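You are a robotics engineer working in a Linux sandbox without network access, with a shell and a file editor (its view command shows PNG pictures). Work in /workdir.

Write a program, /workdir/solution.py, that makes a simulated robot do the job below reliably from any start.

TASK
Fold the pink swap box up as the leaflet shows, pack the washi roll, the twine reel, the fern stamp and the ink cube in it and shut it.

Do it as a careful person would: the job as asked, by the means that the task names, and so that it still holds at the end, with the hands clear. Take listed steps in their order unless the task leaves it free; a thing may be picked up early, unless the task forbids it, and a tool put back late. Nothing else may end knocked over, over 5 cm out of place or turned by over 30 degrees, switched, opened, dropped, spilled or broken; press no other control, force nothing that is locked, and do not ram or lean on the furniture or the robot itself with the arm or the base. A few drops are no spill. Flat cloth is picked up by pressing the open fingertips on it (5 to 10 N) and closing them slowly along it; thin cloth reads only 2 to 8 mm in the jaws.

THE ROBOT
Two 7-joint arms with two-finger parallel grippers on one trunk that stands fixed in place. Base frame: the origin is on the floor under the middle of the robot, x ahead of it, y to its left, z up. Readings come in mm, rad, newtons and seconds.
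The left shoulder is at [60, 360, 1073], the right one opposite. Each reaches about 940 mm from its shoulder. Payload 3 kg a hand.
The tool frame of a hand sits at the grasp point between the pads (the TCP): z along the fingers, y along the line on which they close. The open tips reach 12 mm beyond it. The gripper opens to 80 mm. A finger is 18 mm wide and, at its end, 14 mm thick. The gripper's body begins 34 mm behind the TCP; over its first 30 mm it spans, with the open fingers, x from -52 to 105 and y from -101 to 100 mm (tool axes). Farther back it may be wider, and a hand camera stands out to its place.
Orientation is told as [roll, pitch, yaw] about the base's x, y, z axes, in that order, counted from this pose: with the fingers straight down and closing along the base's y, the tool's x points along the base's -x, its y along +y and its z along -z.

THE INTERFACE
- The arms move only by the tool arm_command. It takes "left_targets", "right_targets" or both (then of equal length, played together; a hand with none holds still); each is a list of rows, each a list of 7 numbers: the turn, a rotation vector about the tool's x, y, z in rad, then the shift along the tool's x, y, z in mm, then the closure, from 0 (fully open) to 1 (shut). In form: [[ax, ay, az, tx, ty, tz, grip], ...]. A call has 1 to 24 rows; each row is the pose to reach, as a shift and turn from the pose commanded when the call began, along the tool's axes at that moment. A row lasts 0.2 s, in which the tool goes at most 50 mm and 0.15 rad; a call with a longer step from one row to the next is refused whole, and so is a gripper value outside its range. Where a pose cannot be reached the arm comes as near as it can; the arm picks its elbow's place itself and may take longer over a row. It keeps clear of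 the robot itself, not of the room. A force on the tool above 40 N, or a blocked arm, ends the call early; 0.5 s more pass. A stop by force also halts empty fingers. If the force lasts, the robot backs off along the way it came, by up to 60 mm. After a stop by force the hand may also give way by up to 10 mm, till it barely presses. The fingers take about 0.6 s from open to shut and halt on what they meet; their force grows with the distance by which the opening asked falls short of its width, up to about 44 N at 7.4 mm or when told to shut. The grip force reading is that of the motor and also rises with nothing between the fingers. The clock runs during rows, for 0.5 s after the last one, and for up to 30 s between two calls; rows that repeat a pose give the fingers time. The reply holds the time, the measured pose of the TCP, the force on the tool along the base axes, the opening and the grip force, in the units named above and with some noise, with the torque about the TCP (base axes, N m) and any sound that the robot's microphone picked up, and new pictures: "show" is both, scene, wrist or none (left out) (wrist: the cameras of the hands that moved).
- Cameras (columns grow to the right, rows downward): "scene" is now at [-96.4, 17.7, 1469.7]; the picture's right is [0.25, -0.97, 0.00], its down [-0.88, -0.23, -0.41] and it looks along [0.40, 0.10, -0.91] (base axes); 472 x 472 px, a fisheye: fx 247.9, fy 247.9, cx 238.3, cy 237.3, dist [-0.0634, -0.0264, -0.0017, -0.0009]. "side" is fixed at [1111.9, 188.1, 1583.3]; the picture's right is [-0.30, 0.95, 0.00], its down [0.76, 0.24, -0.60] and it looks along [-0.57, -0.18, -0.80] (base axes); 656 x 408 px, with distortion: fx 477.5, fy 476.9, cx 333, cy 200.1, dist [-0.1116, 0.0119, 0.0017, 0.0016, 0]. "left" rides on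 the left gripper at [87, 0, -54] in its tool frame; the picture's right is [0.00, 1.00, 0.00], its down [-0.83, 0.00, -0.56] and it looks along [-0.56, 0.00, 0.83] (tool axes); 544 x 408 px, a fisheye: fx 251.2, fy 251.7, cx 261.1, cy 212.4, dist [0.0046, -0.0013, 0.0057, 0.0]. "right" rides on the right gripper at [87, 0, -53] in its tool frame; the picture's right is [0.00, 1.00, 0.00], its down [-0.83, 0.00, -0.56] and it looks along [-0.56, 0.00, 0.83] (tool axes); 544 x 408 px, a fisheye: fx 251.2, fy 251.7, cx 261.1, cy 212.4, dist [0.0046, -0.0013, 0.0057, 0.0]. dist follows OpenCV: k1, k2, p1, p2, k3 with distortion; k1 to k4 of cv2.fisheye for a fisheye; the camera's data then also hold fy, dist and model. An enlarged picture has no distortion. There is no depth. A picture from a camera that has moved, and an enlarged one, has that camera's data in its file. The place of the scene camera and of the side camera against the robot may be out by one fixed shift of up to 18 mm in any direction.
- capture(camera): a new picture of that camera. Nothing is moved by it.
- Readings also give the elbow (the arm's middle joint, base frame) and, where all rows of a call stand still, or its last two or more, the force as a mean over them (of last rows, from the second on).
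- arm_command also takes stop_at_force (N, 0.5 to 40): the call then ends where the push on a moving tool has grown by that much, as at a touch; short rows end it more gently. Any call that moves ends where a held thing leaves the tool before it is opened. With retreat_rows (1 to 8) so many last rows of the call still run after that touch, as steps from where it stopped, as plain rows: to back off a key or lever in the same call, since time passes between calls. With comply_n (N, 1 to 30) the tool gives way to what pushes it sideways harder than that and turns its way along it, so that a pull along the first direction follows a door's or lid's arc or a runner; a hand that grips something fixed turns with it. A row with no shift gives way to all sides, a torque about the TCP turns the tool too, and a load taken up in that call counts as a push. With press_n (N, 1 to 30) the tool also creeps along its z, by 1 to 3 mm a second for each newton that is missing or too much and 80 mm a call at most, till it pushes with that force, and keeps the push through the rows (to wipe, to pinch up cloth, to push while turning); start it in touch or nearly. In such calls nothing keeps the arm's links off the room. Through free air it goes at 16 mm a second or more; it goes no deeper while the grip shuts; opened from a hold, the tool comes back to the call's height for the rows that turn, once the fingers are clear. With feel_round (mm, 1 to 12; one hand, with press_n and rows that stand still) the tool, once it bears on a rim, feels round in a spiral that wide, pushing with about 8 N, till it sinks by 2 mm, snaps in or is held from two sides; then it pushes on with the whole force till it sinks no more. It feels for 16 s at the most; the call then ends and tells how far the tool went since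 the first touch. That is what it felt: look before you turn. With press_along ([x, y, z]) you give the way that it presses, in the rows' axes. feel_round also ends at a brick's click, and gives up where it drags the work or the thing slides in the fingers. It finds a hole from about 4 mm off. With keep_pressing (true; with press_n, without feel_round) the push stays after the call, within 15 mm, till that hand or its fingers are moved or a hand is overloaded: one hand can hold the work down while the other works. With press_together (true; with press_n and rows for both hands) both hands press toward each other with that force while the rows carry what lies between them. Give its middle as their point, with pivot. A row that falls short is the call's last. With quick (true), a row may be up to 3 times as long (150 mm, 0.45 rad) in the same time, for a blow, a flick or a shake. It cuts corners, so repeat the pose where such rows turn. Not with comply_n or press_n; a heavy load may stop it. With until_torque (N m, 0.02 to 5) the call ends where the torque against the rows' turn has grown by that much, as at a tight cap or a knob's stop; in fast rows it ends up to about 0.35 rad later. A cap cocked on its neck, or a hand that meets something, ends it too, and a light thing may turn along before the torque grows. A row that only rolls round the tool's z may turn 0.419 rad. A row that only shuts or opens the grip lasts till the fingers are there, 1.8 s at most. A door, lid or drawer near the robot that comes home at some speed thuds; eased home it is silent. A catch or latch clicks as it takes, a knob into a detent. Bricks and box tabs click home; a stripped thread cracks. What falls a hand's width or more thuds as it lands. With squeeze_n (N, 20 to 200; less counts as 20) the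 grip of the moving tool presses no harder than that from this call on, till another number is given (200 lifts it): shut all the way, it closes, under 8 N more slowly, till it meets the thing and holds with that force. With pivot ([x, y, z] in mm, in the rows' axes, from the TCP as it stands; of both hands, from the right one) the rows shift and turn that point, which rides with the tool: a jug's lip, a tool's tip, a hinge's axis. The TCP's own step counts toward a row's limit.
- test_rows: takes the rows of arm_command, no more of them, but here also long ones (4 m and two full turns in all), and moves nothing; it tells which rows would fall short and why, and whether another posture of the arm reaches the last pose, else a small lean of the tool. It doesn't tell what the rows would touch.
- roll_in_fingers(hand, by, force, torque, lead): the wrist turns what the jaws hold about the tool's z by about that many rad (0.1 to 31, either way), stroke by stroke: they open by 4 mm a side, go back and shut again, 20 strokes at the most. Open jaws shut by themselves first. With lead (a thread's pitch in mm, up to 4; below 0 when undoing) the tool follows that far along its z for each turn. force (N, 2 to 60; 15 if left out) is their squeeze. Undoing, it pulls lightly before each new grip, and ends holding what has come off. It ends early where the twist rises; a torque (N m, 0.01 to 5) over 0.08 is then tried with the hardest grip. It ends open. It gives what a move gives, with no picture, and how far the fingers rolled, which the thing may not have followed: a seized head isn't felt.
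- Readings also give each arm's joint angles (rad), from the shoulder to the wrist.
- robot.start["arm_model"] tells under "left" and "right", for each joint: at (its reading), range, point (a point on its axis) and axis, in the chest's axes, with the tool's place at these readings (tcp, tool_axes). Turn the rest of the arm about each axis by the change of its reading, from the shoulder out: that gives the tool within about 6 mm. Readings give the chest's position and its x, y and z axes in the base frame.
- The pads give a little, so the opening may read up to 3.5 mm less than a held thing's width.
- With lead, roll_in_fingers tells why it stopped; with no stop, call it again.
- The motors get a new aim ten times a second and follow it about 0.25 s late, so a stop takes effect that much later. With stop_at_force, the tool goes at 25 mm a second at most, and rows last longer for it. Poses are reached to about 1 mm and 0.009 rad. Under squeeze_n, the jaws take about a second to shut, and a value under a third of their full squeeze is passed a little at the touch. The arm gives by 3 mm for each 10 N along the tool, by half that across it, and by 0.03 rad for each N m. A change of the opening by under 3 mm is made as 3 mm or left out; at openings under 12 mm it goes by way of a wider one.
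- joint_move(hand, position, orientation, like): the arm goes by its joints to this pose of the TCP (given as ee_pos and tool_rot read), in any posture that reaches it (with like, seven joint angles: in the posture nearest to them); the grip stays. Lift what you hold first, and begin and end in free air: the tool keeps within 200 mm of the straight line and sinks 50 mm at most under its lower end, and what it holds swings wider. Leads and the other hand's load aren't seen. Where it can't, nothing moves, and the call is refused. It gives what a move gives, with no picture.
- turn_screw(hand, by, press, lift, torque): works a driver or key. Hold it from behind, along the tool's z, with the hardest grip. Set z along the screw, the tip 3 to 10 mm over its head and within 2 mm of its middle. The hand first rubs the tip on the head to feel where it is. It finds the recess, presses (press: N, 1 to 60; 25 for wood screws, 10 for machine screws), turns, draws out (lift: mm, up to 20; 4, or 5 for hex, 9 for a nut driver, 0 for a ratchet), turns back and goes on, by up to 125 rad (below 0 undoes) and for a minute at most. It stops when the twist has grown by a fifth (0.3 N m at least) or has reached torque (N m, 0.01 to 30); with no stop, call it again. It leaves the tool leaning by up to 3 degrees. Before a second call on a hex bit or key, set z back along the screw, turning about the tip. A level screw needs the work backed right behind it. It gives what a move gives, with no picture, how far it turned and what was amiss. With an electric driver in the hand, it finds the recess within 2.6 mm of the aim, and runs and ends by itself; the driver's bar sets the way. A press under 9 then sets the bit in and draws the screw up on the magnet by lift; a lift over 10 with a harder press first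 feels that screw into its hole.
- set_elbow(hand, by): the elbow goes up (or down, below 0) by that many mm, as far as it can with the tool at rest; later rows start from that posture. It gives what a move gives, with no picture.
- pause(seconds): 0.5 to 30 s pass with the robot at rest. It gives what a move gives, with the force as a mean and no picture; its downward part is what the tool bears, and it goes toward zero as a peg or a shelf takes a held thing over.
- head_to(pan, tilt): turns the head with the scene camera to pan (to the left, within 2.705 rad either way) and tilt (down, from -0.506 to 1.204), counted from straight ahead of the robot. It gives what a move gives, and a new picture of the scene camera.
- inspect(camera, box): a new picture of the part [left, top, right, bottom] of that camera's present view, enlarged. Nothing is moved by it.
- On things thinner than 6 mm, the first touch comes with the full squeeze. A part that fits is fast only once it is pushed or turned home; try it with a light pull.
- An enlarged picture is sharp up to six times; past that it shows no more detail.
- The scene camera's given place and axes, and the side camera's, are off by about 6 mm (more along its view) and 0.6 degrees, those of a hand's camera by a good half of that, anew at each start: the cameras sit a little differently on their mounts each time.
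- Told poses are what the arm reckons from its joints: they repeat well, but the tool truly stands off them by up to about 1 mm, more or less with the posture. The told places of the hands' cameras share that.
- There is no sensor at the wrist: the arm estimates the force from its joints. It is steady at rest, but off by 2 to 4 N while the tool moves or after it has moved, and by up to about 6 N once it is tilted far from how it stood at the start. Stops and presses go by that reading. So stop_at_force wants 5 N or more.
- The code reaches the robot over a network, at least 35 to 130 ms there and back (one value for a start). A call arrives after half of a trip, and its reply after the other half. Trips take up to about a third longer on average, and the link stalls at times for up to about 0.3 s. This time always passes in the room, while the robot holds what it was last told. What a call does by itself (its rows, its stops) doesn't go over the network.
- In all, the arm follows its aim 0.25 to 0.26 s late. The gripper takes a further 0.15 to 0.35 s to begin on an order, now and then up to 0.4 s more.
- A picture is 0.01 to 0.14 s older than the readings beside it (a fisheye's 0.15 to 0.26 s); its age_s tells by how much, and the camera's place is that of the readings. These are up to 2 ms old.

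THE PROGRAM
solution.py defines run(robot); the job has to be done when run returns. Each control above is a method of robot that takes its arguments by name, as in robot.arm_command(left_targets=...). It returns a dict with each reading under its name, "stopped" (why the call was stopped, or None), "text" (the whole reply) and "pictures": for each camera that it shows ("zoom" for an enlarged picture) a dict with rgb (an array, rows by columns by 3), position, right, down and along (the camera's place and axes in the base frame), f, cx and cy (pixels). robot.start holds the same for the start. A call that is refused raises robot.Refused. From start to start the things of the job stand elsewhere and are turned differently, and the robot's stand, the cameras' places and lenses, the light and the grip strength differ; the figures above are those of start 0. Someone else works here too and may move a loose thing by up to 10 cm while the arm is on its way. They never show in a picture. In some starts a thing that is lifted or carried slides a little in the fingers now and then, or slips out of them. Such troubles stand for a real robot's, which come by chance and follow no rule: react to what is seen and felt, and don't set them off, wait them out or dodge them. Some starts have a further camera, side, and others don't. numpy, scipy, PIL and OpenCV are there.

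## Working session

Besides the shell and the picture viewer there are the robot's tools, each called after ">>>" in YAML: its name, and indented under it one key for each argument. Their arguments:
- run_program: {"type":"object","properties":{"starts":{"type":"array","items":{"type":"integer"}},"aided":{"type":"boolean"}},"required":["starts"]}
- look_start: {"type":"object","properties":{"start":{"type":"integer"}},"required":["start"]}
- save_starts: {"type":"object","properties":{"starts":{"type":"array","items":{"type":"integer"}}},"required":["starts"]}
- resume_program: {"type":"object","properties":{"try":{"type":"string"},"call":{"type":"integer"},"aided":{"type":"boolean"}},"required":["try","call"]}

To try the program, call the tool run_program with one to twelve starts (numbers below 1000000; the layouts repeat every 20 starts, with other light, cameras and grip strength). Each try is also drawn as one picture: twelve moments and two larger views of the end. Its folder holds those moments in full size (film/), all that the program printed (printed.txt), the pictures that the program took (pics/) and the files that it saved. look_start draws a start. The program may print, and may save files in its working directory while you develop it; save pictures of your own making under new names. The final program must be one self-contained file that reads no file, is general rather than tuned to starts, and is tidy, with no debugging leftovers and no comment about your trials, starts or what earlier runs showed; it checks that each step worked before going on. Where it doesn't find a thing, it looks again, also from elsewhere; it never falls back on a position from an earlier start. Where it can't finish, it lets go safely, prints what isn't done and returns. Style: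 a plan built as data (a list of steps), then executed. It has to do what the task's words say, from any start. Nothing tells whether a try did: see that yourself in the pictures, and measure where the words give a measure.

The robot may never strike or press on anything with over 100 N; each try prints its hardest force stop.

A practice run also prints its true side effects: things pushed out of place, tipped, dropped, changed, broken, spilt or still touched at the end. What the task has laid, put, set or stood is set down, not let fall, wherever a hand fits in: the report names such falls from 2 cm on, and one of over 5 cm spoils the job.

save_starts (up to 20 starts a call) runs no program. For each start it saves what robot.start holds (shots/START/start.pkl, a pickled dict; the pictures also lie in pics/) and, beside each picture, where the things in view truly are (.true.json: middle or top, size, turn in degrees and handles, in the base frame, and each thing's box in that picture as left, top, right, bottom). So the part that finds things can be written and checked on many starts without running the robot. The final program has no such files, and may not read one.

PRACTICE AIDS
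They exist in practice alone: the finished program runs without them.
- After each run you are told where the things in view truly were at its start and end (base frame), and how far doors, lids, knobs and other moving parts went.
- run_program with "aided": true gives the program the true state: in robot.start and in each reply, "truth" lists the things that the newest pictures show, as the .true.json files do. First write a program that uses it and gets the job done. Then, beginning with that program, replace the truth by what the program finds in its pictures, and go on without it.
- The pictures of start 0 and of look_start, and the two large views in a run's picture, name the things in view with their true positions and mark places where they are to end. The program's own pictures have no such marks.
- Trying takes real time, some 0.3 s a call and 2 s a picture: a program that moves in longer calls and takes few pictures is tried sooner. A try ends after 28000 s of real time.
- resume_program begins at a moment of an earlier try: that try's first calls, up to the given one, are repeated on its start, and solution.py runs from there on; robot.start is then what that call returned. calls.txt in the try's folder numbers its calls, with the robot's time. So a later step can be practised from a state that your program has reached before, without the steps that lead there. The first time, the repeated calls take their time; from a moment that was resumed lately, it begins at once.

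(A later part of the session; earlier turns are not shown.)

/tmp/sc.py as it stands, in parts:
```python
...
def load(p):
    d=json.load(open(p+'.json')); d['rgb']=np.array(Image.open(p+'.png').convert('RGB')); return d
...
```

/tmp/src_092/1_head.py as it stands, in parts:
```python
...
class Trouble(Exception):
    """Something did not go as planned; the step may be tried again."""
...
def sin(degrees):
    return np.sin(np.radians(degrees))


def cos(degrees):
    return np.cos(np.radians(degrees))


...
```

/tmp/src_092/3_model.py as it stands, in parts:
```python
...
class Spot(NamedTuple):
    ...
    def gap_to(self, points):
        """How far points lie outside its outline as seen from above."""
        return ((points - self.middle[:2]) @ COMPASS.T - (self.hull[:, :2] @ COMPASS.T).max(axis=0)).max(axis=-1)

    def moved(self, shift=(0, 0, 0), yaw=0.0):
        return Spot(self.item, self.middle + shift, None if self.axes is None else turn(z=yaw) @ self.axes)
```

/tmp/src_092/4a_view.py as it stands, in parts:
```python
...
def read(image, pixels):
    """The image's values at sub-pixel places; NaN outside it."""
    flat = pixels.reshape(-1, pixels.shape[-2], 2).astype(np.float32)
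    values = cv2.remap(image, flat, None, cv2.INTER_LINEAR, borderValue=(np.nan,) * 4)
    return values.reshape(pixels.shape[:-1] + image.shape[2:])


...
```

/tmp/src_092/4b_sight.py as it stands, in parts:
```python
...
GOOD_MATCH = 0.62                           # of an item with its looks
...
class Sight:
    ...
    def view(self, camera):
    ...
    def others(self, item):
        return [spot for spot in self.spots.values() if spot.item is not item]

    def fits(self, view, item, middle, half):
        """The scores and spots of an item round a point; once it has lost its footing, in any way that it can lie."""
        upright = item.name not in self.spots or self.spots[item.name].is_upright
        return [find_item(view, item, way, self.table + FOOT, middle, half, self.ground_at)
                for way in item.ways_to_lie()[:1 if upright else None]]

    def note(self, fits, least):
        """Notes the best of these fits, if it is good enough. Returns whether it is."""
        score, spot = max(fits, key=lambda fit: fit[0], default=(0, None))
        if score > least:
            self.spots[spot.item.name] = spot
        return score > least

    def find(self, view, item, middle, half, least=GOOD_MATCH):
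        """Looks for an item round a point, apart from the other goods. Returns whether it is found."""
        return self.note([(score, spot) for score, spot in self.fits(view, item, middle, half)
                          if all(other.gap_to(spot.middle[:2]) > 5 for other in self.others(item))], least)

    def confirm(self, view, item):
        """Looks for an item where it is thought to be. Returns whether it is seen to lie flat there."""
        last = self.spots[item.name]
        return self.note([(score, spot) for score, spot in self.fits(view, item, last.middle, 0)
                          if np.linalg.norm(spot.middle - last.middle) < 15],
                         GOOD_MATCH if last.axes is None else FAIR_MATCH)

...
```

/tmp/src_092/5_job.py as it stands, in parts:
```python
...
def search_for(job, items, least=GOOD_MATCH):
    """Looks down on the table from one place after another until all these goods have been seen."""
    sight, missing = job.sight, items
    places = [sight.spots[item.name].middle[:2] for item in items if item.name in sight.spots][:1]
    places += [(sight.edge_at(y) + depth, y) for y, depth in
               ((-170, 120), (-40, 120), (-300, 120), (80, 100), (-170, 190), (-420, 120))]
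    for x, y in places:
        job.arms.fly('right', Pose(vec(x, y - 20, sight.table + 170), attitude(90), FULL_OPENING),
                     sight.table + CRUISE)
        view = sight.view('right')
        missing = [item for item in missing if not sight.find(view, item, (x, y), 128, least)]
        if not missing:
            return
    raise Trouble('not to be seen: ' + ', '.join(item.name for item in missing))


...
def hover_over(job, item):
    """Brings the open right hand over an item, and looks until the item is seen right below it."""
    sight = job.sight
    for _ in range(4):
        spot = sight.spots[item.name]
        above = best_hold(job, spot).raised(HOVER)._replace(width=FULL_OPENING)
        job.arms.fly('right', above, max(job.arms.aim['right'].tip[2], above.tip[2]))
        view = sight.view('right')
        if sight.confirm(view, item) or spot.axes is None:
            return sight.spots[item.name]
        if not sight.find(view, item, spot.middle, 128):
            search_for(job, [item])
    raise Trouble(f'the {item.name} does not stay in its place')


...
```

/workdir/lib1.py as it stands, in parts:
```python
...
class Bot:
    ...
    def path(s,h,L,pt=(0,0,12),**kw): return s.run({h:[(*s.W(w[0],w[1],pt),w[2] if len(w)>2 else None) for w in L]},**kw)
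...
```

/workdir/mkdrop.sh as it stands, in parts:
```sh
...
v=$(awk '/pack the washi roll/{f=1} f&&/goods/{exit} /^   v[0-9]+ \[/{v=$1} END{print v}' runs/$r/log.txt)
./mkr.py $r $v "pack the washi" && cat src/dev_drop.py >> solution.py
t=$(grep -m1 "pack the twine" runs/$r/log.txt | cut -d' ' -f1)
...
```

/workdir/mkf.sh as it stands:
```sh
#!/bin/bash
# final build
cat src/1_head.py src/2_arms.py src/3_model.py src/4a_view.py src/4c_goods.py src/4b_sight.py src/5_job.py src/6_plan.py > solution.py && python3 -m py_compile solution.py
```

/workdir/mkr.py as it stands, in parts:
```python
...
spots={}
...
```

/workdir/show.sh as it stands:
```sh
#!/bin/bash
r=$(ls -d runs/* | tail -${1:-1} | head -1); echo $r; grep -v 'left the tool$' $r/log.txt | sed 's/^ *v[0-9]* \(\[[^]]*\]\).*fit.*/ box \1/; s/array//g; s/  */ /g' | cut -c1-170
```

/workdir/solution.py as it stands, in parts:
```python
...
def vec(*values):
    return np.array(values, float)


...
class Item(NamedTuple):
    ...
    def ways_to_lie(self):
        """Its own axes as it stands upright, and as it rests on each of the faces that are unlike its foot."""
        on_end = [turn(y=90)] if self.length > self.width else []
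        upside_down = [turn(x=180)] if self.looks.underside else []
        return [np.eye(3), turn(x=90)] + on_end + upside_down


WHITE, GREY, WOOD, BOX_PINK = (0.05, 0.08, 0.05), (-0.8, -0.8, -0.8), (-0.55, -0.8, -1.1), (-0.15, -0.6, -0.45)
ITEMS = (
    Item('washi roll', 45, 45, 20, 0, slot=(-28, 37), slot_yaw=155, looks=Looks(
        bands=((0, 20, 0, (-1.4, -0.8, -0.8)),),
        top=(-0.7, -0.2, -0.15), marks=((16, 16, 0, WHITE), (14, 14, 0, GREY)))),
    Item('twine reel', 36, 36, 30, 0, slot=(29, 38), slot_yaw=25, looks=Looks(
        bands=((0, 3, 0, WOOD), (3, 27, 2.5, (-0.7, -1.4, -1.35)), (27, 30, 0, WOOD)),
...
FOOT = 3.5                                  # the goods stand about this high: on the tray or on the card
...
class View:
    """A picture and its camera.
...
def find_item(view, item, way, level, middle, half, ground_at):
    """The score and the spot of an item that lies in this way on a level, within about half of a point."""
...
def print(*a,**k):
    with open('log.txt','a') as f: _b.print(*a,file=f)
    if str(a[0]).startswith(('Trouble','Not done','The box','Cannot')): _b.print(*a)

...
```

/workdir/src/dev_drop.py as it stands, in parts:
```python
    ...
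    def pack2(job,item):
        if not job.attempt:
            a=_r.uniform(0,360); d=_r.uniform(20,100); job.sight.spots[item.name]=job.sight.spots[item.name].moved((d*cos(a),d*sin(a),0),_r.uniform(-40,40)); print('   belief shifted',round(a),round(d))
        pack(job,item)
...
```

```bash
cd /workdir; ./show.sh | grep -v "^ box" | head -70
```

```text
runs/093_start134
756 pack the washi roll
756 slide the box into place
 belief shifted 309 82
 v3 goods washi 0 0.11 [ 83.9 -104.9 -0.5] tilt 0
 v4 goods washi 128 0.29 [ 0.9 -89.4 -0.5] tilt 0
 v5 goods washi 128 0.88 [ 0.9 0.6 -0.5] tilt 0
 v6 goods washi 0 0.89 [-0.6 -0.9 -0.5] tilt 0
 move washi roll h20 slot yaw 90 w 61 room 18 [ 97.7 -146.4]
 v7 goods washi 0 0.84 [ 0.8 -0.5 0.5] tilt 0
813 pack the twine reel
 belief shifted 7 27
 v9 goods twine 0 0.94 [ 0.2 -1.8 -0.5] tilt 0
 v10 goods twine 128 0.94 [ 0.2 -1.8 -0.5] tilt 0
 v11 goods twine 0 0.94 [-0.8 -1.3 -0.5] tilt 0
 move twine reel h30 slot yaw 90 w 52 room 22 [ 95.1 -227. ]
 v12 goods twine 0 0.75 [-1.7 0.6 0.5] tilt 0
843 pack the fern stamp
 belief shifted 123 90
 v14 goods fern 0 0.06 [-22. 84.8 -0.5] tilt 0
 v15 goods fern 128 0.67 [-2.5 3.8 -0.5] tilt 0
 v16 goods fern 0 0.83 [-0. -0.7 -0.5] tilt 0
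 move fern stamp h22 slot yaw 92 w 50 room 51 [ 18.2 -144.1]
 v17 goods fern 0 0.65 [0.7 0.3 0.5] tilt 0
877 pack the ink cube
 belief shifted 175 96
 v19 goods ink c 0 0.26 [-121.2 -9.9 -0. ] tilt 0
 v20 goods ink c 128 0.29 [-121.7 -48.9 -0. ] tilt 0
 v21 goods ink c 128 0.83 [-2.2 0.1 -0. ] tilt 0
 v22 goods ink c 0 0.87 [-1.7 -0.9 -0. ] tilt 0
 move ink cube h21 slot yaw 82 w 49 room 99 [ 13.2 -224.9]
 v23 goods ink c 0 0.71 [-2.8 1.1 1. ] tilt 0
The box part is done
```

```bash
cd /workdir; ./mkf.sh; cat > /tmp/ex.py <<'EOF'
import sys,glob,pickle,numpy as np,collections,random
sys.path.insert(0,'/workdir')
from solution import *
from multiprocessing import Pool
def f(fn):
    d=pickle.load(open(fn,'rb')); out=[]
    if not d['views']: return out
    v=View(*d['views'][-1]); T=d['truth']
    for b in ITEMS:
        if b.name not in T: continue
        c=vec(*T[b.name]['centre'])
        if np.linalg.norm(c[:2]-v.position[:2])>170: continue
        inb=np.all(abs((c[:2]-d['place'][:2]))<75)
        for a in ITEMS:
            if a is b: continue
            for k,w in enumerate(a.ways_to_lie()):
                sc,sp=find_item(v,a,w,d['table']+FOOT,c,0,lambda p: BOX_PINK if inb else (0,0,0))
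                if np.linalg.norm(sp.middle[:2]-c[:2])<25: out.append(((a.name[:5],k,b.name[:5]),sc))
    return out
fs=[x for x in glob.glob('runs/0[6-9]*/v*_goods.pkl')]; random.seed(1); random.shuffle(fs); fs=fs[:90]
R=collections.defaultdict(list)
with Pool(4) as p:
    for o in p.map(f,fs):
        for k,s in o: R[k].append(s)
for k in sorted(R):
    if max(R[k])>0.45: print(k,len(R[k]),'%.2f %.2f'%(np.median(R[k]),max(R[k])))
EOF
time timeout 550 python3 /tmp/ex.py
```

```text
('fern ', 0, 'ink c') 51 0.41 0.54
('fern ', 0, 'twine') 29 0.43 0.53
('fern ', 1, 'ink c') 50 0.34 0.50
('fern ', 1, 'twine') 30 0.45 0.50
('fern ', 2, 'ink c') 49 0.38 0.46
('fern ', 2, 'twine') 27 0.51 0.62
('fern ', 3, 'twine') 18 0.35 0.61
('ink c', 0, 'fern ') 31 0.34 0.55
('ink c', 1, 'twine') 25 0.38 0.46
('ink c', 2, 'washi') 31 0.43 0.48
('twine', 0, 'fern ') 32 0.39 0.52
('twine', 0, 'ink c') 51 0.42 0.49
('twine', 1, 'fern ') 33 0.24 0.81
('twine', 1, 'washi') 18 0.37 0.49
real	5m48.945s
user	9m20.891s
sys	1m58.532s
```

```bash
cd /workdir; python3 - <<'EOF'
p='src/5_job.py'; s=open(p).read()
old=s[s.index("        view = sight.view('right')\n        if sight.confirm(view, item) or spot.axes is None:"):s.index("    raise Trouble(f'the {item.name} does not stay in its place')")]
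s=s.replace(old,"""        if sight.confirm(sight.view('right'), item) or spot.axes is None:
            return sight.spots[item.name]
        search_for(job, [each for each in ITEMS if each.name not in job.placed])
""")
s=s.replace("sight.find(view, item, (x, y), 128, least)","sight.find(view, item, (x, y), least)")
open(p,'w').write(s)
p='src/4b_sight.py'; s=open(p).read()
old=s[s.index("    def find(self, view"):s.index("    def confirm(self")]
s=s.replace(old,'''    def find(self, view, item, middle, least):
        """Looks for an item round a point; only a good upright fit counts where another item is thought to be."""
        return self.note([(score, spot) for score, spot in self.fits(view, item, middle, 128)
                          if spot.is_upright and score > GOOD_MATCH
                          or all(other.gap_to(spot.middle[:2]) > 5 for other in self.others(item))], least)

''')
open(p,'w').write(s)
p='src/dev_drop.py'; s=open(p).read()
s=s.replace("job.sight.spots[item.name]=job.sight.spots[item.name].moved((d*cos(a),d*sin(a),0),_r.uniform(-40,40));","job.sight.spots.update({k:v.moved((d*cos(a),d*sin(a),0),_r.uniform(-40,40)) for k,v in job.sight.spots.items() if k not in job.placed});")
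open(p,'w').write(s)
EOF
grep -n "\.find(" src/[1-6]*.py; ./mkdrop.sh 060_start134
```

```text
src/5_job.py:206:        missing = [item for item in missing if not sight.find(view, item, (x, y), least)]
v21
426 751.9; 429 760.3; 439 774.9
752 pack the washi roll
```

>>> resume_program:
  try: "060_start134"
  call: 426
  aided: true

```text
start 134: the program ran to its end; ended at 936 s after 128 calls; force stops 0; side effects: none; picture: runs/094_start134/film.png
truly, at the start (base frame, mm): pink swap box middle [599.0, 263.0, 761.0], turned -5.0 degrees; washi roll middle [631.0, -8.0, 774.0], turned -92.0 degrees; pink swap box inside top [599.0, 265.0, 763.0], turned -5.0 degrees; twine reel middle [628.0, -88.0, 779.0], turned -92.0 degrees; fern stamp middle [551.0, -5.0, 775.0], turned -88.0 degrees; ink cube middle [548.0, -85.0, 774.0], turned -97.0 degrees; box leaflet middle [815.0, 350.0, 883.0], turned -90.0 degrees; pink swap box right side middle [694.0, 255.0, 761.0], turned to 0.0 degrees (shut 90.0, open 0.0); pink swap box back wall middle [608.0, 364.0, 761.0], turned to -0.0 degrees (shut 90.0, open 0.0); pink swap box left side middle [504.0, 272.0, 761.0], turned to 0.0 degrees (shut 90.0, open 0.0); pink swap box front wall middle [590.0, 163.0, 761.0], turned to -0.0 degrees (shut 90.0, open 0.0); pink swap box wall top middle [588.0, 138.0, 761.0], turned to 0.0 degrees (shut 90.0, open 0.0); pink swap box right back ear middle [703.0, 354.0, 761.0], turned to 0.0 degrees (shut 90.0, open 0.0); cream goods tray middle [589.0, -46.0, 766.0], turned -92.0 degrees; pink swap box right front ear middle [685.0, 152.0, 761.0], turned to -0.0 degrees (shut 90.0, open 0.0); pink swap box left back ear middle [513.0, 371.0, 761.0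], turned to 0.0 degrees (shut 90.0, open 0.0)
truly, at the end (base frame, mm): pink swap box middle [532.0, 138.0, 761.0], turned 0.0 degrees; washi roll middle [504.0, 175.0, 773.0], turned -27.0 degrees; pink swap box inside top [532.0, 140.0, 763.0], turned 0.0 degrees; twine reel middle [563.0, 177.0, 778.0], turned -157.0 degrees; fern stamp middle [563.0, 115.0, 774.0], turned -178.0 degrees; ink cube middle [505.0, 115.0, 773.0], turned -180.0 degrees; pink swap box lid flap middle [530.0, 399.0, 821.0], turned to 90.0 degrees (shut 90.0, open 0.0); pink swap box lid middle [531.0, 332.0, 786.0], turned to 6.1 degrees (shut 90.0, open 0.0); pink swap box right lid wing middle [610.0, 332.0, 800.0], turned to 53.5 degrees (shut 90.0, open 0.0); pink swap box left lid wing middle [452.0, 330.0, 800.0], turned to 56.1 degrees (shut 90.0, open 0.0); pink swap box wall top middle [533.0, 62.0, 805.0], turned to 86.5 degrees (shut 90.0, open 0.0); cream goods tray middle [589.0, -46.0, 766.0], turned -92.0 degrees; pink swap box front wall middle [533.0, 59.0, 783.0], turned to 89.3 degrees (shut 90.0, open 0.0); pink swap box inner wall middle [533.0, 66.0, 784.0], turned to 92.5 degrees (shut 90.0, open 0.0); pink swap box back wall middle [532.0, 239.0, 765.0], turned to 8.4 degrees (shut 90.0, open 0.0); pink swap box right back ear middle [582.0, 215.0, 783.0], turned to 88.2 degrees (shut 90.0, open 0.0)
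truly, parts that move: pink swap box right side turns from 90 (shut) to 0 (open) degrees: 0 at the start, 0 to 89.1 on the way, 89.1 at the end; pink swap box back wall turns from 90 (shut) to 0 (open) degrees: -0 at the start, -0 to 8.4 on the way, 8.4 at the end; pink swap box left side turns from 90 (shut) to 0 (open) degrees: 0 at the start, 0 to 89.1 on the way, 89.1 at the end; pink swap box front wall turns from 90 (shut) to 0 (open) degrees: -0 at the start, -0 to 89.4 on the way, 89.3 at the end; pink swap box wall top turns from 90 (shut) to 0 (open) degrees: 0 at the start, 0 to 87.5 on the way, 86.5 at the end; pink swap box right back ear turns from 90 (shut) to 0 (open) degrees: 0 at the start, 0 to 88.2 on the way, 88.2 at the end; pink swap box right front ear turns from 90 (shut) to 0 (open) degrees: -0 at the start, -0 to 89.5 on the way, 89.5 at the end; pink swap box left back ear turns from 90 (shut) to 0 (open) degrees: 0 at the start, 0 to 88.2 on the way, 88.2 at the end
The box part is done
```

```bash
cd /workdir; ./show.sh | grep -v "^ box" | head -70
```

```text
runs/094_start134
756 pack the washi roll
756 slide the box into place
 belief shifted 237 21
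 v3 goods washi 0 0.89 [-0.6 -0.9 -0.5] tilt 0
 v4 goods washi 128 0.91 [-0.1 -0.4 -0.5] tilt 0
 v5 goods twine 128 0.96 [-0.6 0.6 -0.5] tilt 0
 v6 goods fern 128 0.88 [ 1.4 0.1 -0.5] tilt 0
 v7 goods ink c 128 0.84 [ 0.4 1.1 -0. ] tilt 0
 v8 goods washi 0 0.88 [-0.6 -0.9 -0.5] tilt 0
 move washi roll h20 slot yaw 90 w 61 room 17 [ 96.8 -147.5]
 v9 goods washi 0 0.84 [ 1.4 -0.7 0.5] tilt 0
817 pack the twine reel
 belief shifted 83 73
 v11 goods twine 0 0.04 [42.6 41.3 -0.5] tilt 0
 v12 goods twine 128 0.96 [ 0.1 0.3 -0.5] tilt 0
 v13 goods fern 128 0.88 [ 1.6 0.3 -0.5] tilt 0
 v14 goods ink c 128 0.84 [ 1.1 1.3 -0. ] tilt 0
 v15 goods twine 0 0.94 [-0.9 -1.2 -0.5] tilt 0
 move twine reel h30 slot yaw 90 w 52 room 21 [ 93.1 -227.9]
 v16 goods twine 0 0.75 [-2.2 -0.2 0.5] tilt 0
855 pack the fern stamp
 belief shifted 160 60
 v18 goods fern 0 0.23 [-13.8 2.5 -0.5] tilt 0
 v19 goods fern 128 0.84 [-0.8 0.5 -0.5] tilt 0
 v20 goods ink c 128 0.83 [-2.3 2. -0. ] tilt 0
 v21 goods fern 0 0.82 [ 0.2 -1. -0.5] tilt 0
 move fern stamp h22 slot yaw 90 w 50 room 49 [ 17.9 -144. ]
 v22 goods fern 0 0.69 [-2. 1. 0.5] tilt 0
895 pack the ink cube
 belief shifted 290 46
 v24 goods ink c 0 0.32 [ 9.3 -6.2 -0. ] tilt 0
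 v25 goods ink c 128 0.85 [ 0.3 -0.2 -0. ] tilt 0
 v26 goods ink c 0 0.87 [-1.2 -0.7 -0. ] tilt 0
 move ink cube h21 slot yaw 82 w 49 room 99 [ 12.4 -223.8]
 v27 goods ink c 0 0.71 [-2.1 0.7 1. ] tilt 0
The box part is done
```

```bash
cd /workdir; ./mkf.sh; sed -n 135,264p src/4a_view.py; grep -n -B3 -A2 "^# -----" solution.py | cut -c1-60 | grep -v "^[0-9]*-$" | head -60; python3 - <<'EOF'
L=open('/workdir/solution.py').read().split('\n')
for i,l in enumerate(L):
    if (l.startswith(('def ','class ','@','# ---')) and i>2 and not L[i-1].startswith('@') and (L[i-1] or L[i-2]) and not L[i-2].startswith('# ---')): print('spacing',i+1,l[:50])
    if l.rstrip()!=l or len(l)>120: print('ws',i+1)
    if i>3 and not l and not L[i-1] and not L[i-2]: print('3 blank',i+1)
EOF
```

```text
            axes, origin = frames[panel.parent]
            folded = axes @ turn(*vec(*panel.axis) * angle)
            frames[name] = folded, origin + (axes - folded)[:, :2] @ panel.hinge
        self.axes, self.origins = map(np.array, zip(*frames.values()))
        angles = dict(zip(CREASES, state[3:]))
        self.covered = np.array([name.endswith('ear') and angles[name.split()[1] + ' wall'] > 75
                                 for name in PANELS])[RIM_PANEL]
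        self.outward = np.einsum('nij,nj->ni', self.axes[RIM_PANEL], RIM_OUTWARD)
        self.middle_rim = np.einsum('nij,nj->ni', self.axes[RIM_PANEL], RIM_POINT) + self.origins[RIM_PANEL]

    def rim(self, view):
        """The outlines of the pink: the faces turned to the camera, and the cuts along the flutes."""
        normals = self.axes[:, :, 2]
        facing = np.tanh(((view.position - self.origins) * normals).sum(axis=1) / 10)
        cut_shown = np.clip(((view.position - self.middle_rim) * self.outward).sum(axis=1) / 10, 0, 1)
        depth = CARD * (0.5 - cut_shown * RIM_IS_CUT * RIM_OUTWARD[:, 1] ** 2)
        return self.middle_rim + (normals * facing[:, None])[RIM_PANEL] * depth[:, None]

    def cover(self, view):
        return view.cover(np.split(self.rim(view), np.flatnonzero(np.diff(RIM_PANEL)) + 1))

    def first_hit(self, view, points):
        """How far before each point its line of sight first meets card; -inf where it meets none."""
        eye = np.einsum('pji,pj->pi', self.axes, view.position - self.origins)[:, None]
        rays = (points - view.position) @ self.axes
        share = -eye[..., 2] / (rays[..., 2] + 1e-9)
        spot = np.clip(eye[..., :2] + share[..., None] * rays[..., :2] + FLAT_ORIGIN + 0.5,
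                       0, vec(*FLAT_BLANK.shape[::-1]) - 1).astype(int)
        met = (FLAT_BLANK[spot[..., 1], spot[..., 0]] == np.arange(1, len(PANELS) + 1)[:, None]) & (share > 0)
        return (1 - np.where(met, share, np.inf).min(axis=0)) * np.linalg.norm(points - view.position, axis=1)

    def edges(self, view):
        """The rim as the camera sees it."""
        rim = self.rim(view)
        along = np.cross(self.axes[RIM_PANEL, :, 2], self.outward)
        sight = (rim - view.position) / np.linalg.norm(rim - view.position, axis=1, keepdims=True)
        across = np.cross(along, sight)
        across *= np.sign((across * self.outward).sum(axis=1, keepdims=True)) / np.linalg.norm(
            across, axis=1, keepdims=True)
        pixels = view.project(rim)
        tangent, beyond = view.project(rim + along) - pixels, view.project(rim + across) - pixels
        normal = tangent[:, ::-1] * (1, -1)
        normal *= np.sign((normal * beyond).sum(axis=1, keepdims=True)) / np.linalg.norm(normal, axis=1, keepdims=True)
        face_on = abs((self.axes[RIM_PANEL, :, 2] * sight).sum(axis=1)) > 0.12
        seen = (self.first_hit(view, rim) < 3) & face_on & ~self.covered
        skyline = seen & np.isinf(self.first_hit(view, rim + 3.5 * across))
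        cut_shown = seen & RIM_IS_CUT & ((self.outward * sight).sum(axis=1) < -0.45)
        return Edges(pixels, normal, np.linalg.norm(tangent, axis=1), seen & RIM_IS_CUT, skyline, cut_shown)


class Edges(NamedTuple):
    pixels: np.ndarray
    normal: np.ndarray                      # in the picture, away from the panel
    scale: np.ndarray                       # pixels for each millimetre along the edge
    cut: np.ndarray                         # a cut edge that nothing hides
    skyline: np.ndarray                     # an edge with no card behind it
    cut_shown: np.ndarray                   # a cut edge whose grey flutes face the camera

    def profiles(self, image, which, offsets):
        return read(image, self.pixels[which, None] + offsets[:, None] * self.normal[which, None])


def overlap(views, shape):
    """Pink pixels less other pixels under the shape."""
    return sum(float((view.pink * shape.cover(view)).sum()) for view in views)


def likeness(views, shape):
    """The overlap, plus a reward where a cut edge inside the outline lies on an edge of the picture."""
    total = overlap(views, shape)
    for view in views:
        edges = shape.edges(view)
        which = edges.cut & ~edges.skyline
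        if which.any():
            inner, on, outer = edges.profiles(view.chroma, which, vec(-1.3, 0.8, 3)).T
            step = np.diff(edges.profiles(view.shade, which, vec(-1.5, 1.8)))[:, 0]
            flutes = (np.minimum(inner, outer) - on) / (inner + 20) / 0.08
            evidence = np.clip(np.maximum(flutes, abs(step) / 0.2), 0, 1) - 0.35
            total += 15 * np.nansum(evidence * edges.scale[which])
    return total


def climb(score, state, moves):
    """Takes whichever of the moves raises the score, until none does."""
    best, improved = score(state), True
    while improved:
        improved = False
        for move in moves:
            for way in (move, -move):
                while (value := score(state + way)) > best:
                    state, best, improved = state + way, value, True
    return state


def match_edges(view, shape, reach):
    """Looks across each edge of the shape for the place where the pink ends."""
    edges = shape.edges(view)
    which = np.flatnonzero(edges.skyline | edges.cut_shown)
    offsets = np.arange(-reach - 1.5, reach + 1.6, 0.5)
    chroma = edges.profiles(view.chroma, which, offsets)
    fall = np.nan_to_num(chroma[:, :-4] - chroma[:, 4:])
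    best = fall[:, 1:-1].argmax(axis=1) + 1
    before, peak, after = (fall[np.arange(len(best)), best + k] for k in (-1, 0, 1))
    found = np.isfinite(chroma).all(axis=1) & (peak > np.maximum(before, after)) & (
        peak > np.where(edges.skyline[which], 0.25, 0.12) * np.maximum(np.nan_to_num(chroma).max(axis=1), 50))
    offset = offsets[best + 2] + 0.25 * (before - after) / np.minimum(before - 2 * peak + after, -1e-6)
    normal = edges.normal[which]
    share = found.sum() / max(np.isfinite(chroma).all(axis=1).sum(), 40)
    return which[found], normal[found], ((edges.pixels[which] * normal).sum(axis=1) + offset)[found], share


def fit_edges(views, start, spread, build, reaches=(7, 4, 2.5, 2)):
    """Refines the numbers from which build makes a shape. Returns them, and the share of edges that fit."""
    numbers = start
    for reach in reaches:
        shape = build(numbers)
        matches = [match_edges(view, shape, reach) for view in views]

        def misfit(steps):
            shape = build(start + steps * spread)
            off = np.concatenate([(view.project(shape.rim(view)[which]) * normal).sum(axis=1) - place
                                  for view, (which, normal, place, _) in zip(views, matches)])
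            soft = reach / 4
            return np.concatenate((np.sign(off) * soft * np.sqrt(np.log1p((off / soft) ** 2)), steps))

        numbers = start + least_squares(misfit, (numbers - start) / spread, diff_step=None, max_nfev=8).x * spread
    build(numbers)
    return numbers, [match[3] for match in matches]


51-    return np.linspace(first, last, int(np.ceil(abs(last 
54:# -------------------------------------------------------
56-FINGERS_DOWN = np.diag([-1.0, 1.0, -1.0])
--
236-        self.settle(hand)
239:# ------------------------------------------------------
241-CARD = 2.8
--
380-    def moved(self, shift=(0, 0, 0), yaw=0.0):
381-        return Spot(self.item, self.middle + shift, None
383:# ------------------------------------------------------
385-def read(image, pixels):
--
464-        return read(image, self.project(middle + np.dsta
467:# ------------------------------------------------------
469-FLAT_ORIGIN = vec(120, 175)
--
644-    return numbers, [match[3] for match in matches]
647:# ------------------------------------------------------
649-TINTS = np.array([[2.5, -2.5, 0], [0, -2.5, 2.5], [1 / 3
--
828-    return best[1:]
831:# ------------------------------------------------------
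833-CAMERAS = HANDS + ('scene',)
--
1002-        score, middle = find_change(self.background, se
1003-        return self.note([(score, Spot(item, middle))],
1005:# -----------------------------------------------------
1007-CRUISE = 150                                # fingertip
--
1819-    arms.go('left', last._replace(position=last.positio
1822:# -----------------------------------------------------
1824-@dataclass(frozen=True)
spacing 383 # ------------------------------------------------
spacing 756 def search_blank(views, table, middle, half, step)
spacing 1005 # ------------------------------------------------
```

```bash
cd /workdir; python3 - <<'EOF'
b=open('src/4b_sight.py').read(); k=b.index('# ------')
a=open('src/4a_view.py').read().replace(', diff_step=None','')
open('src/4a_view.py','w').write(a.rstrip('\n')+'\n\n\n'+b[:k].strip('\n')+'\n')
open('src/4b_sight.py','w').write(b[k:])
for f in '1_head 2_arms 3_model 4a_view 4c_goods 4b_sight 5_job'.split():
    p=f'src/{f}.py'; s=open(p).read().strip('\n')+'\n\n\n'; open(p,'w').write(s)
p='src/6_plan.py'; s=open(p).read().strip('\n')+'\n'; open(p,'w').write(s)
EOF
./mkf.sh; python3 - <<'EOF'
L=open('/workdir/solution.py').read().split('\n')
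for i,l in enumerate(L):
    if (l.startswith(('def ','class ','@','# ---')) and i>2 and not L[i-1].startswith('@') and (L[i-1] or L[i-2]) and not L[i-2].startswith('# ---')): print('spacing',i+1,l[:50])
    if l.rstrip()!=l or len(l)>120: print('ws',i+1)
    if i>3 and not l and not L[i-1] and not L[i-2]: print('3 blank',i+1)
EOF
python3 -c "import solution; print(len(solution.PLAN))"; grep -n "open(\|pickle\|truth\|import os" solution.py; grep -n "^# ---" solution.py | sed 's/-\{20,\}//'; wc -l solution.py; cp solution.py /tmp/solution_095.py; rm -rf /tmp/src_095; cp -r src /tmp/src_095
```

```text
22
54:#  arms
239:#  the box
384:#  pictures
468:#  the box in pictures
723:#  the goods in pictures
833:#  what is known
1008:#  the job
1825:#  the plan
1927 solution.py
```

>>> run_program:
  starts: [410000,421121,432242,443363,454484,465505,476626,487747,498868,509989]

```text
start 410000: the program ran to its end; ended at 1098 s after 643 calls; force stops 0; side effects: none; picture: runs/095_start410000/film.png
truly, at the start (base frame, mm): pink swap box middle [646.0, 144.0, 761.0], turned -1.0 degrees; washi roll middle [679.0, -223.0, 774.0], turned -100.0 degrees; pink swap box inside top [646.0, 146.0, 763.0], turned -1.0 degrees; twine reel middle [665.0, -301.0, 779.0], turned -100.0 degrees; fern stamp middle [601.0, -209.0, 775.0], turned -96.0 degrees; ink cube middle [587.0, -287.0, 774.0], turned -105.0 degrees; pink swap box left front ear middle [550.0, 42.0, 761.0], turned to -0.0 degrees (shut 90.0, open 0.0); pink swap box left side middle [551.0, 145.0, 761.0], turned to 0.0 degrees (shut 90.0, open 0.0); pink swap box front wall middle [645.0, 43.0, 761.0], turned to -0.0 degrees (shut 90.0, open 0.0); pink swap box wall top middle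 [645.0, 19.0, 761.0], turned to 0.0 degrees (shut 90.0, open 0.0); pink swap box inner wall middle [645.0, -6.0, 761.0], turned to 0.0 degrees (shut 90.0, open 0.0); cream goods tray middle [633.0, -255.0, 766.0], turned -100.0 degrees; pink swap box left back ear middle [552.0, 245.0, 761.0], turned to 0.0 degrees (shut 90.0, open 0.0); pink swap box back wall middle [647.0, 245.0, 761.0], turned to -0.0 degrees (shut 90.0, open 0.0); pink swap box right front ear middle [741.0, 40.0, 761.0], turned to -0.0 degrees (shut 90.0, open 0.0); pink swap box right side middle [742.0, 143.0, 761.0], turned to 0.0 degrees (shut 90.0, open 0.0)
truly, at the end (base frame, mm): pink swap box middle [588.0, 138.0, 761.0], turned -4.0 degrees; washi roll middle [560.0, 178.0, 773.0], turned 132.0 degrees; pink swap box inside top [588.0, 139.0, 763.0], turned -4.0 degrees; twine reel middle [621.0, 173.0, 778.0], turned -169.0 degrees; fern stamp middle [614.0, 110.0, 774.0], turned 176.0 degrees; ink cube middle [555.0, 117.0, 773.0], turned 176.0 degrees; pink swap box wall top middle [583.0, 62.0, 804.0], turned to 91.0 degrees (shut 90.0, open 0.0); pink swap box front wall middle [583.0, 58.0, 783.0], turned to 89.3 degrees (shut 90.0, open 0.0); pink swap box inner wall middle [583.0, 66.0, 783.0], turned to 88.1 degrees (shut 90.0, open 0.0); pink swap box lid flap middle [584.0, 71.0, 783.0], turned to 95.1 degrees (shut 90.0, open 0.0); pink swap box left front ear middle [536.0, 65.0, 783.0], turned to 89.5 degrees (shut 90.0, open 0.0); pink swap box right front ear middle [630.0, 59.0, 783.0], turned to 89.5 degrees (shut 90.0, open 0.0); pink swap box lid middle [589.0, 142.0, 802.0], turned to 91.3 degrees (shut 90.0, open 0.0); pink swap box back wall middle [594.0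, 216.0, 783.0], turned to 90.6 degrees (shut 90.0, open 0.0); pink swap box left back ear middle [544.0, 217.0, 783.0], turned to 90.0 degrees (shut 90.0, open 0.0); pink swap box right back ear middle [643.0, 210.0, 783.0], turned to 90.0 degrees (shut 90.0, open 0.0)
truly, parts that move: pink swap box left front ear turns from 90 (shut) to 0 (open) degrees: -0 at the start, -12.1 to 150.8 on the way, 89.5 at the end; pink swap box left side turns from 90 (shut) to 0 (open) degrees: 0 at the start, 0 to 140.2 on the way, 89.2 at the end; pink swap box front wall turns from 90 (shut) to 0 (open) degrees: -0 at the start, -0 to 90.7 on the way, 89.3 at the end; pink swap box wall top turns from 90 (shut) to 0 (open) degrees: 0 at the start, 0 to 98.3 on the way, 91 at the end; pink swap box inner wall turns from 90 (shut) to 0 (open) degrees: 0 at the start, 0 to 107.8 on the way, 88.1 at the end; pink swap box left back ear turns from 90 (shut) to 0 (open) degrees: 0 at the start, -12.1 to 150.6 on the way, 90 at the end; pink swap box back wall turns from 90 (shut) to 0 (open) degrees: -0 at the start, -1.1 to 90.6 on the way, 90.6 at the end; pink swap box right front ear turns from 90 (shut) to 0 (open) degrees: -0 at the start, -13.9 to 150.8 on the way, 89.5 at the end
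Trouble in "pack the washi roll": stopped in row 16 (right hand): the held thing left the tool; the commanded pose is now the measured one
The box is folded, packed and shut.

start 421121: the program ran to its end; ended at 1090 s after 636 calls; force stops 0; side effects: none; picture: runs/095_start421121/film.png
truly, at the start (base frame, mm): pink swap box middle [557.0, 241.0, 761.0], turned 14.0 degrees; washi roll middle [585.0, -164.0, 774.0], turned -177.0 degrees; pink swap box inside top [557.0, 243.0, 763.0], turned 14.0 degrees; twine reel middle [505.0, -168.0, 779.0], turned -177.0 degrees; fern stamp middle [581.0, -84.0, 775.0], turned -173.0 degrees; ink cube middle [501.0, -88.0, 774.0], turned 178.0 degrees; cream goods tray middle [543.0, -126.0, 766.0], turned -177.0 degrees; pink swap box back wall middle [533.0, 339.0, 761.0], turned to -0.0 degrees (shut 90.0, open 0.0); box leaflet middle [765.0, 300.0, 883.0], turned -90.0 degrees; pink swap box left back ear middle [440.0, 315.0, 761.0], turned to 0.0 degrees (shut 90.0, open 0.0); pink swap box right back ear middle [625.0, 361.0, 761.0], turned to 0.0 degrees (shut 90.0, open 0.0); pink swap box left side middle [464.0, 218.0, 761.0], turned to 0.0 degrees (shut 90.0, open 0.0); pink swap box right side middle [650.0, 264.0, 761.0], turned to 0.0 degrees (shut 90.0, open 0.0); pink swap box lid middle [510.0, 432.0, 761.0], turned to 0.0 degrees (shut 90.0, open 0.0); pink swap box left lid wing middle [426.0, 413.0, 761.0], turned to 0.0 degrees (shut 90.0, open 0.0); pink swap box right lid wing middle [592.0, 455.0, 761.0], turned to 0.0 degrees (shut 90.0, open 0.0)
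truly, at the end (base frame, mm): pink swap box middle [524.0, 139.0, 761.0], turned -4.0 degrees; washi roll middle [497.0, 177.0, 773.0], turned -116.0 degrees; pink swap box inside top [524.0, 141.0, 763.0], turned -4.0 degrees; twine reel middle [557.0, 175.0, 778.0], turned 113.0 degrees; fern stamp middle [553.0, 111.0, 774.0], turned 175.0 degrees; ink cube middle [492.0, 118.0, 773.0], turned 86.0 degrees; pink swap box wall top middle [519.0, 63.0, 804.0], turned to 91.6 degrees (shut 90.0, open 0.0); pink swap box front wall middle [518.0, 60.0, 783.0], turned to 89.3 degrees (shut 90.0, open 0.0); pink swap box inner wall middle [519.0, 67.0, 783.0], turned to 87.4 degrees (shut 90.0, open 0.0); pink swap box left front ear middle [472.0, 67.0, 783.0], turned to 89.5 degrees (shut 90.0, open 0.0); pink swap box right front ear middle [566.0, 60.0, 783.0], turned to 89.5 degrees (shut 90.0, open 0.0); pink swap box lid flap middle [520.0, 74.0, 782.0], turned to 103.1 degrees (shut 90.0, open 0.0); cream goods tray middle [543.0, -126.0, 766.0], turned -177.0 degrees; pink swap box lid middle [525.0, 143.0, 801.0], turned to 91.9 degrees (shut 90.0, open 0.0); pink swap box back wall middle [530.0, 218.0, 783.0], turned to 90.6 degrees (shut 90.0, open 0.0); pink swap box left back ear middle [480.0, 218.0, 783.0], turned to 90.1 degrees (shut 90.0, open 0.0)
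truly, parts that move: pink swap box back wall turns from 90 (shut) to 0 (open) degrees: -0 at the start, -1 to 90.6 on the way, 90.6 at the end; pink swap box left back ear turns from 90 (shut) to 0 (open) degrees: 0 at the start, -10.3 to 151 on the way, 90.1 at the end; pink swap box right back ear turns from 90 (shut) to 0 (open) degrees: 0 at the start, -12.2 to 151.1 on the way, 90 at the end; pink swap box left side turns from 90 (shut) to 0 (open) degrees: 0 at the start, 0 to 139.3 on the way, 89.4 at the end; pink swap box right side turns from 90 (shut) to 0 (open) degrees: 0 at the start, 0 to 140.2 on the way, 89.3 at the end; pink swap box lid turns from 90 (shut) to 0 (open) degrees: 0 at the start, -0.4 to 91.9 on the way, 91.9 at the end; pink swap box left lid wing turns from 90 (shut) to 0 (open) degrees: 0 at the start, 0 to 108.5 on the way, 87.4 at the end; pink swap box right lid wing turns from 90 (shut) to 0 (open) degrees: 0 at the start, 0 to 102.8 on the way, 87.4 at the end
The box is folded, packed and shut.

start 432242: the program ran to its end; ended at 1138 s after 654 calls; force stops 0; side effects: none; picture: runs/095_start432242/film.png
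truly, at the start (base frame, mm): pink swap box middle [637.0, 154.0, 761.0], turned -6.0 degrees; washi roll middle [589.0, -65.0, 774.0], turned -3.0 degrees; pink swap box inside top [637.0, 155.0, 763.0], turned -6.0 degrees; twine reel middle [669.0, -69.0, 779.0], turned -3.0 degrees; fern stamp middle [585.0, -145.0, 775.0], turned 1.0 degrees; ink cube middle [665.0, -149.0, 774.0], turned -8.0 degrees; pink swap box left back ear middle [553.0, 263.0, 761.0], turned to 0.0 degrees (shut 90.0, open 0.0); pink swap box left side middle [542.0, 164.0, 761.0], turned to 0.0 degrees (shut 90.0, open 0.0); pink swap box back wall middle [648.0, 254.0, 761.0], turned to -0.0 degrees (shut 90.0, open 0.0); cream goods tray middle [627.0, -107.0, 766.0], turned -3.0 degrees; pink swap box left lid wing middle [573.0, 361.0, 761.0], turned to 0.0 degrees (shut 90.0, open 0.0); pink swap box lid middle [658.0, 349.0, 761.0], turned to 0.0 degrees (shut 90.0, open 0.0); pink swap box left front ear middle [531.0, 61.0, 761.0], turned to -0.0 degrees (shut 90.0, open 0.0); pink swap box right back ear middle [743.0, 243.0, 761.0], turned to 0.0 degrees (shut 90.0, open 0.0); pink swap box front wall middle [627.0, 53.0, 761.0], turned to -0.0 degrees (shut 90.0, open 0.0); pink swap box right side middle [732.0, 144.0, 761.0], turned to 0.0 degrees (shut 90.0, open 0.0)
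truly, at the end (base frame, mm): pink swap box middle [584.0, 145.0, 761.0], turned -4.0 degrees; washi roll middle [557.0, 184.0, 773.0], turned 57.0 degrees; pink swap box inside top [584.0, 147.0, 763.0], turned -4.0 degrees; twine reel middle [616.0, 181.0, 778.0], turned -73.0 degrees; fern stamp middle [609.0, 117.0, 774.0], turned -4.0 degrees; ink cube middle [552.0, 124.0, 773.0], turned -95.0 degrees; pink swap box wall top middle [578.0, 69.0, 804.0], turned to 90.8 degrees (shut 90.0, open 0.0); pink swap box front wall middle [578.0, 66.0, 783.0], turned to 89.3 degrees (shut 90.0, open 0.0); pink swap box inner wall middle [579.0, 73.0, 783.0], turned to 88.3 degrees (shut 90.0, open 0.0); pink swap box left front ear middle [531.0, 73.0, 783.0], turned to 89.5 degrees (shut 90.0, open 0.0); pink swap box right front ear middle [625.0, 66.0, 783.0], turned to 89.5 degrees (shut 90.0, open 0.0); pink swap box lid flap middle [579.0, 79.0, 781.0], turned to 95.5 degrees (shut 90.0, open 0.0); cream goods tray middle [627.0, -107.0, 766.0], turned -3.0 degrees; pink swap box lid middle [584.0, 150.0, 801.0], turned to 92.1 degrees (shut 90.0, open 0.0); pink swap box back wall middle [590.0, 224.0, 783.0], turned to 90.6 degrees (shut 90.0, open 0.0); pink swap box right back ear middle [640.0, 217.0, 783.0], turned to 90.0 degrees (shut 90.0, open 0.0)
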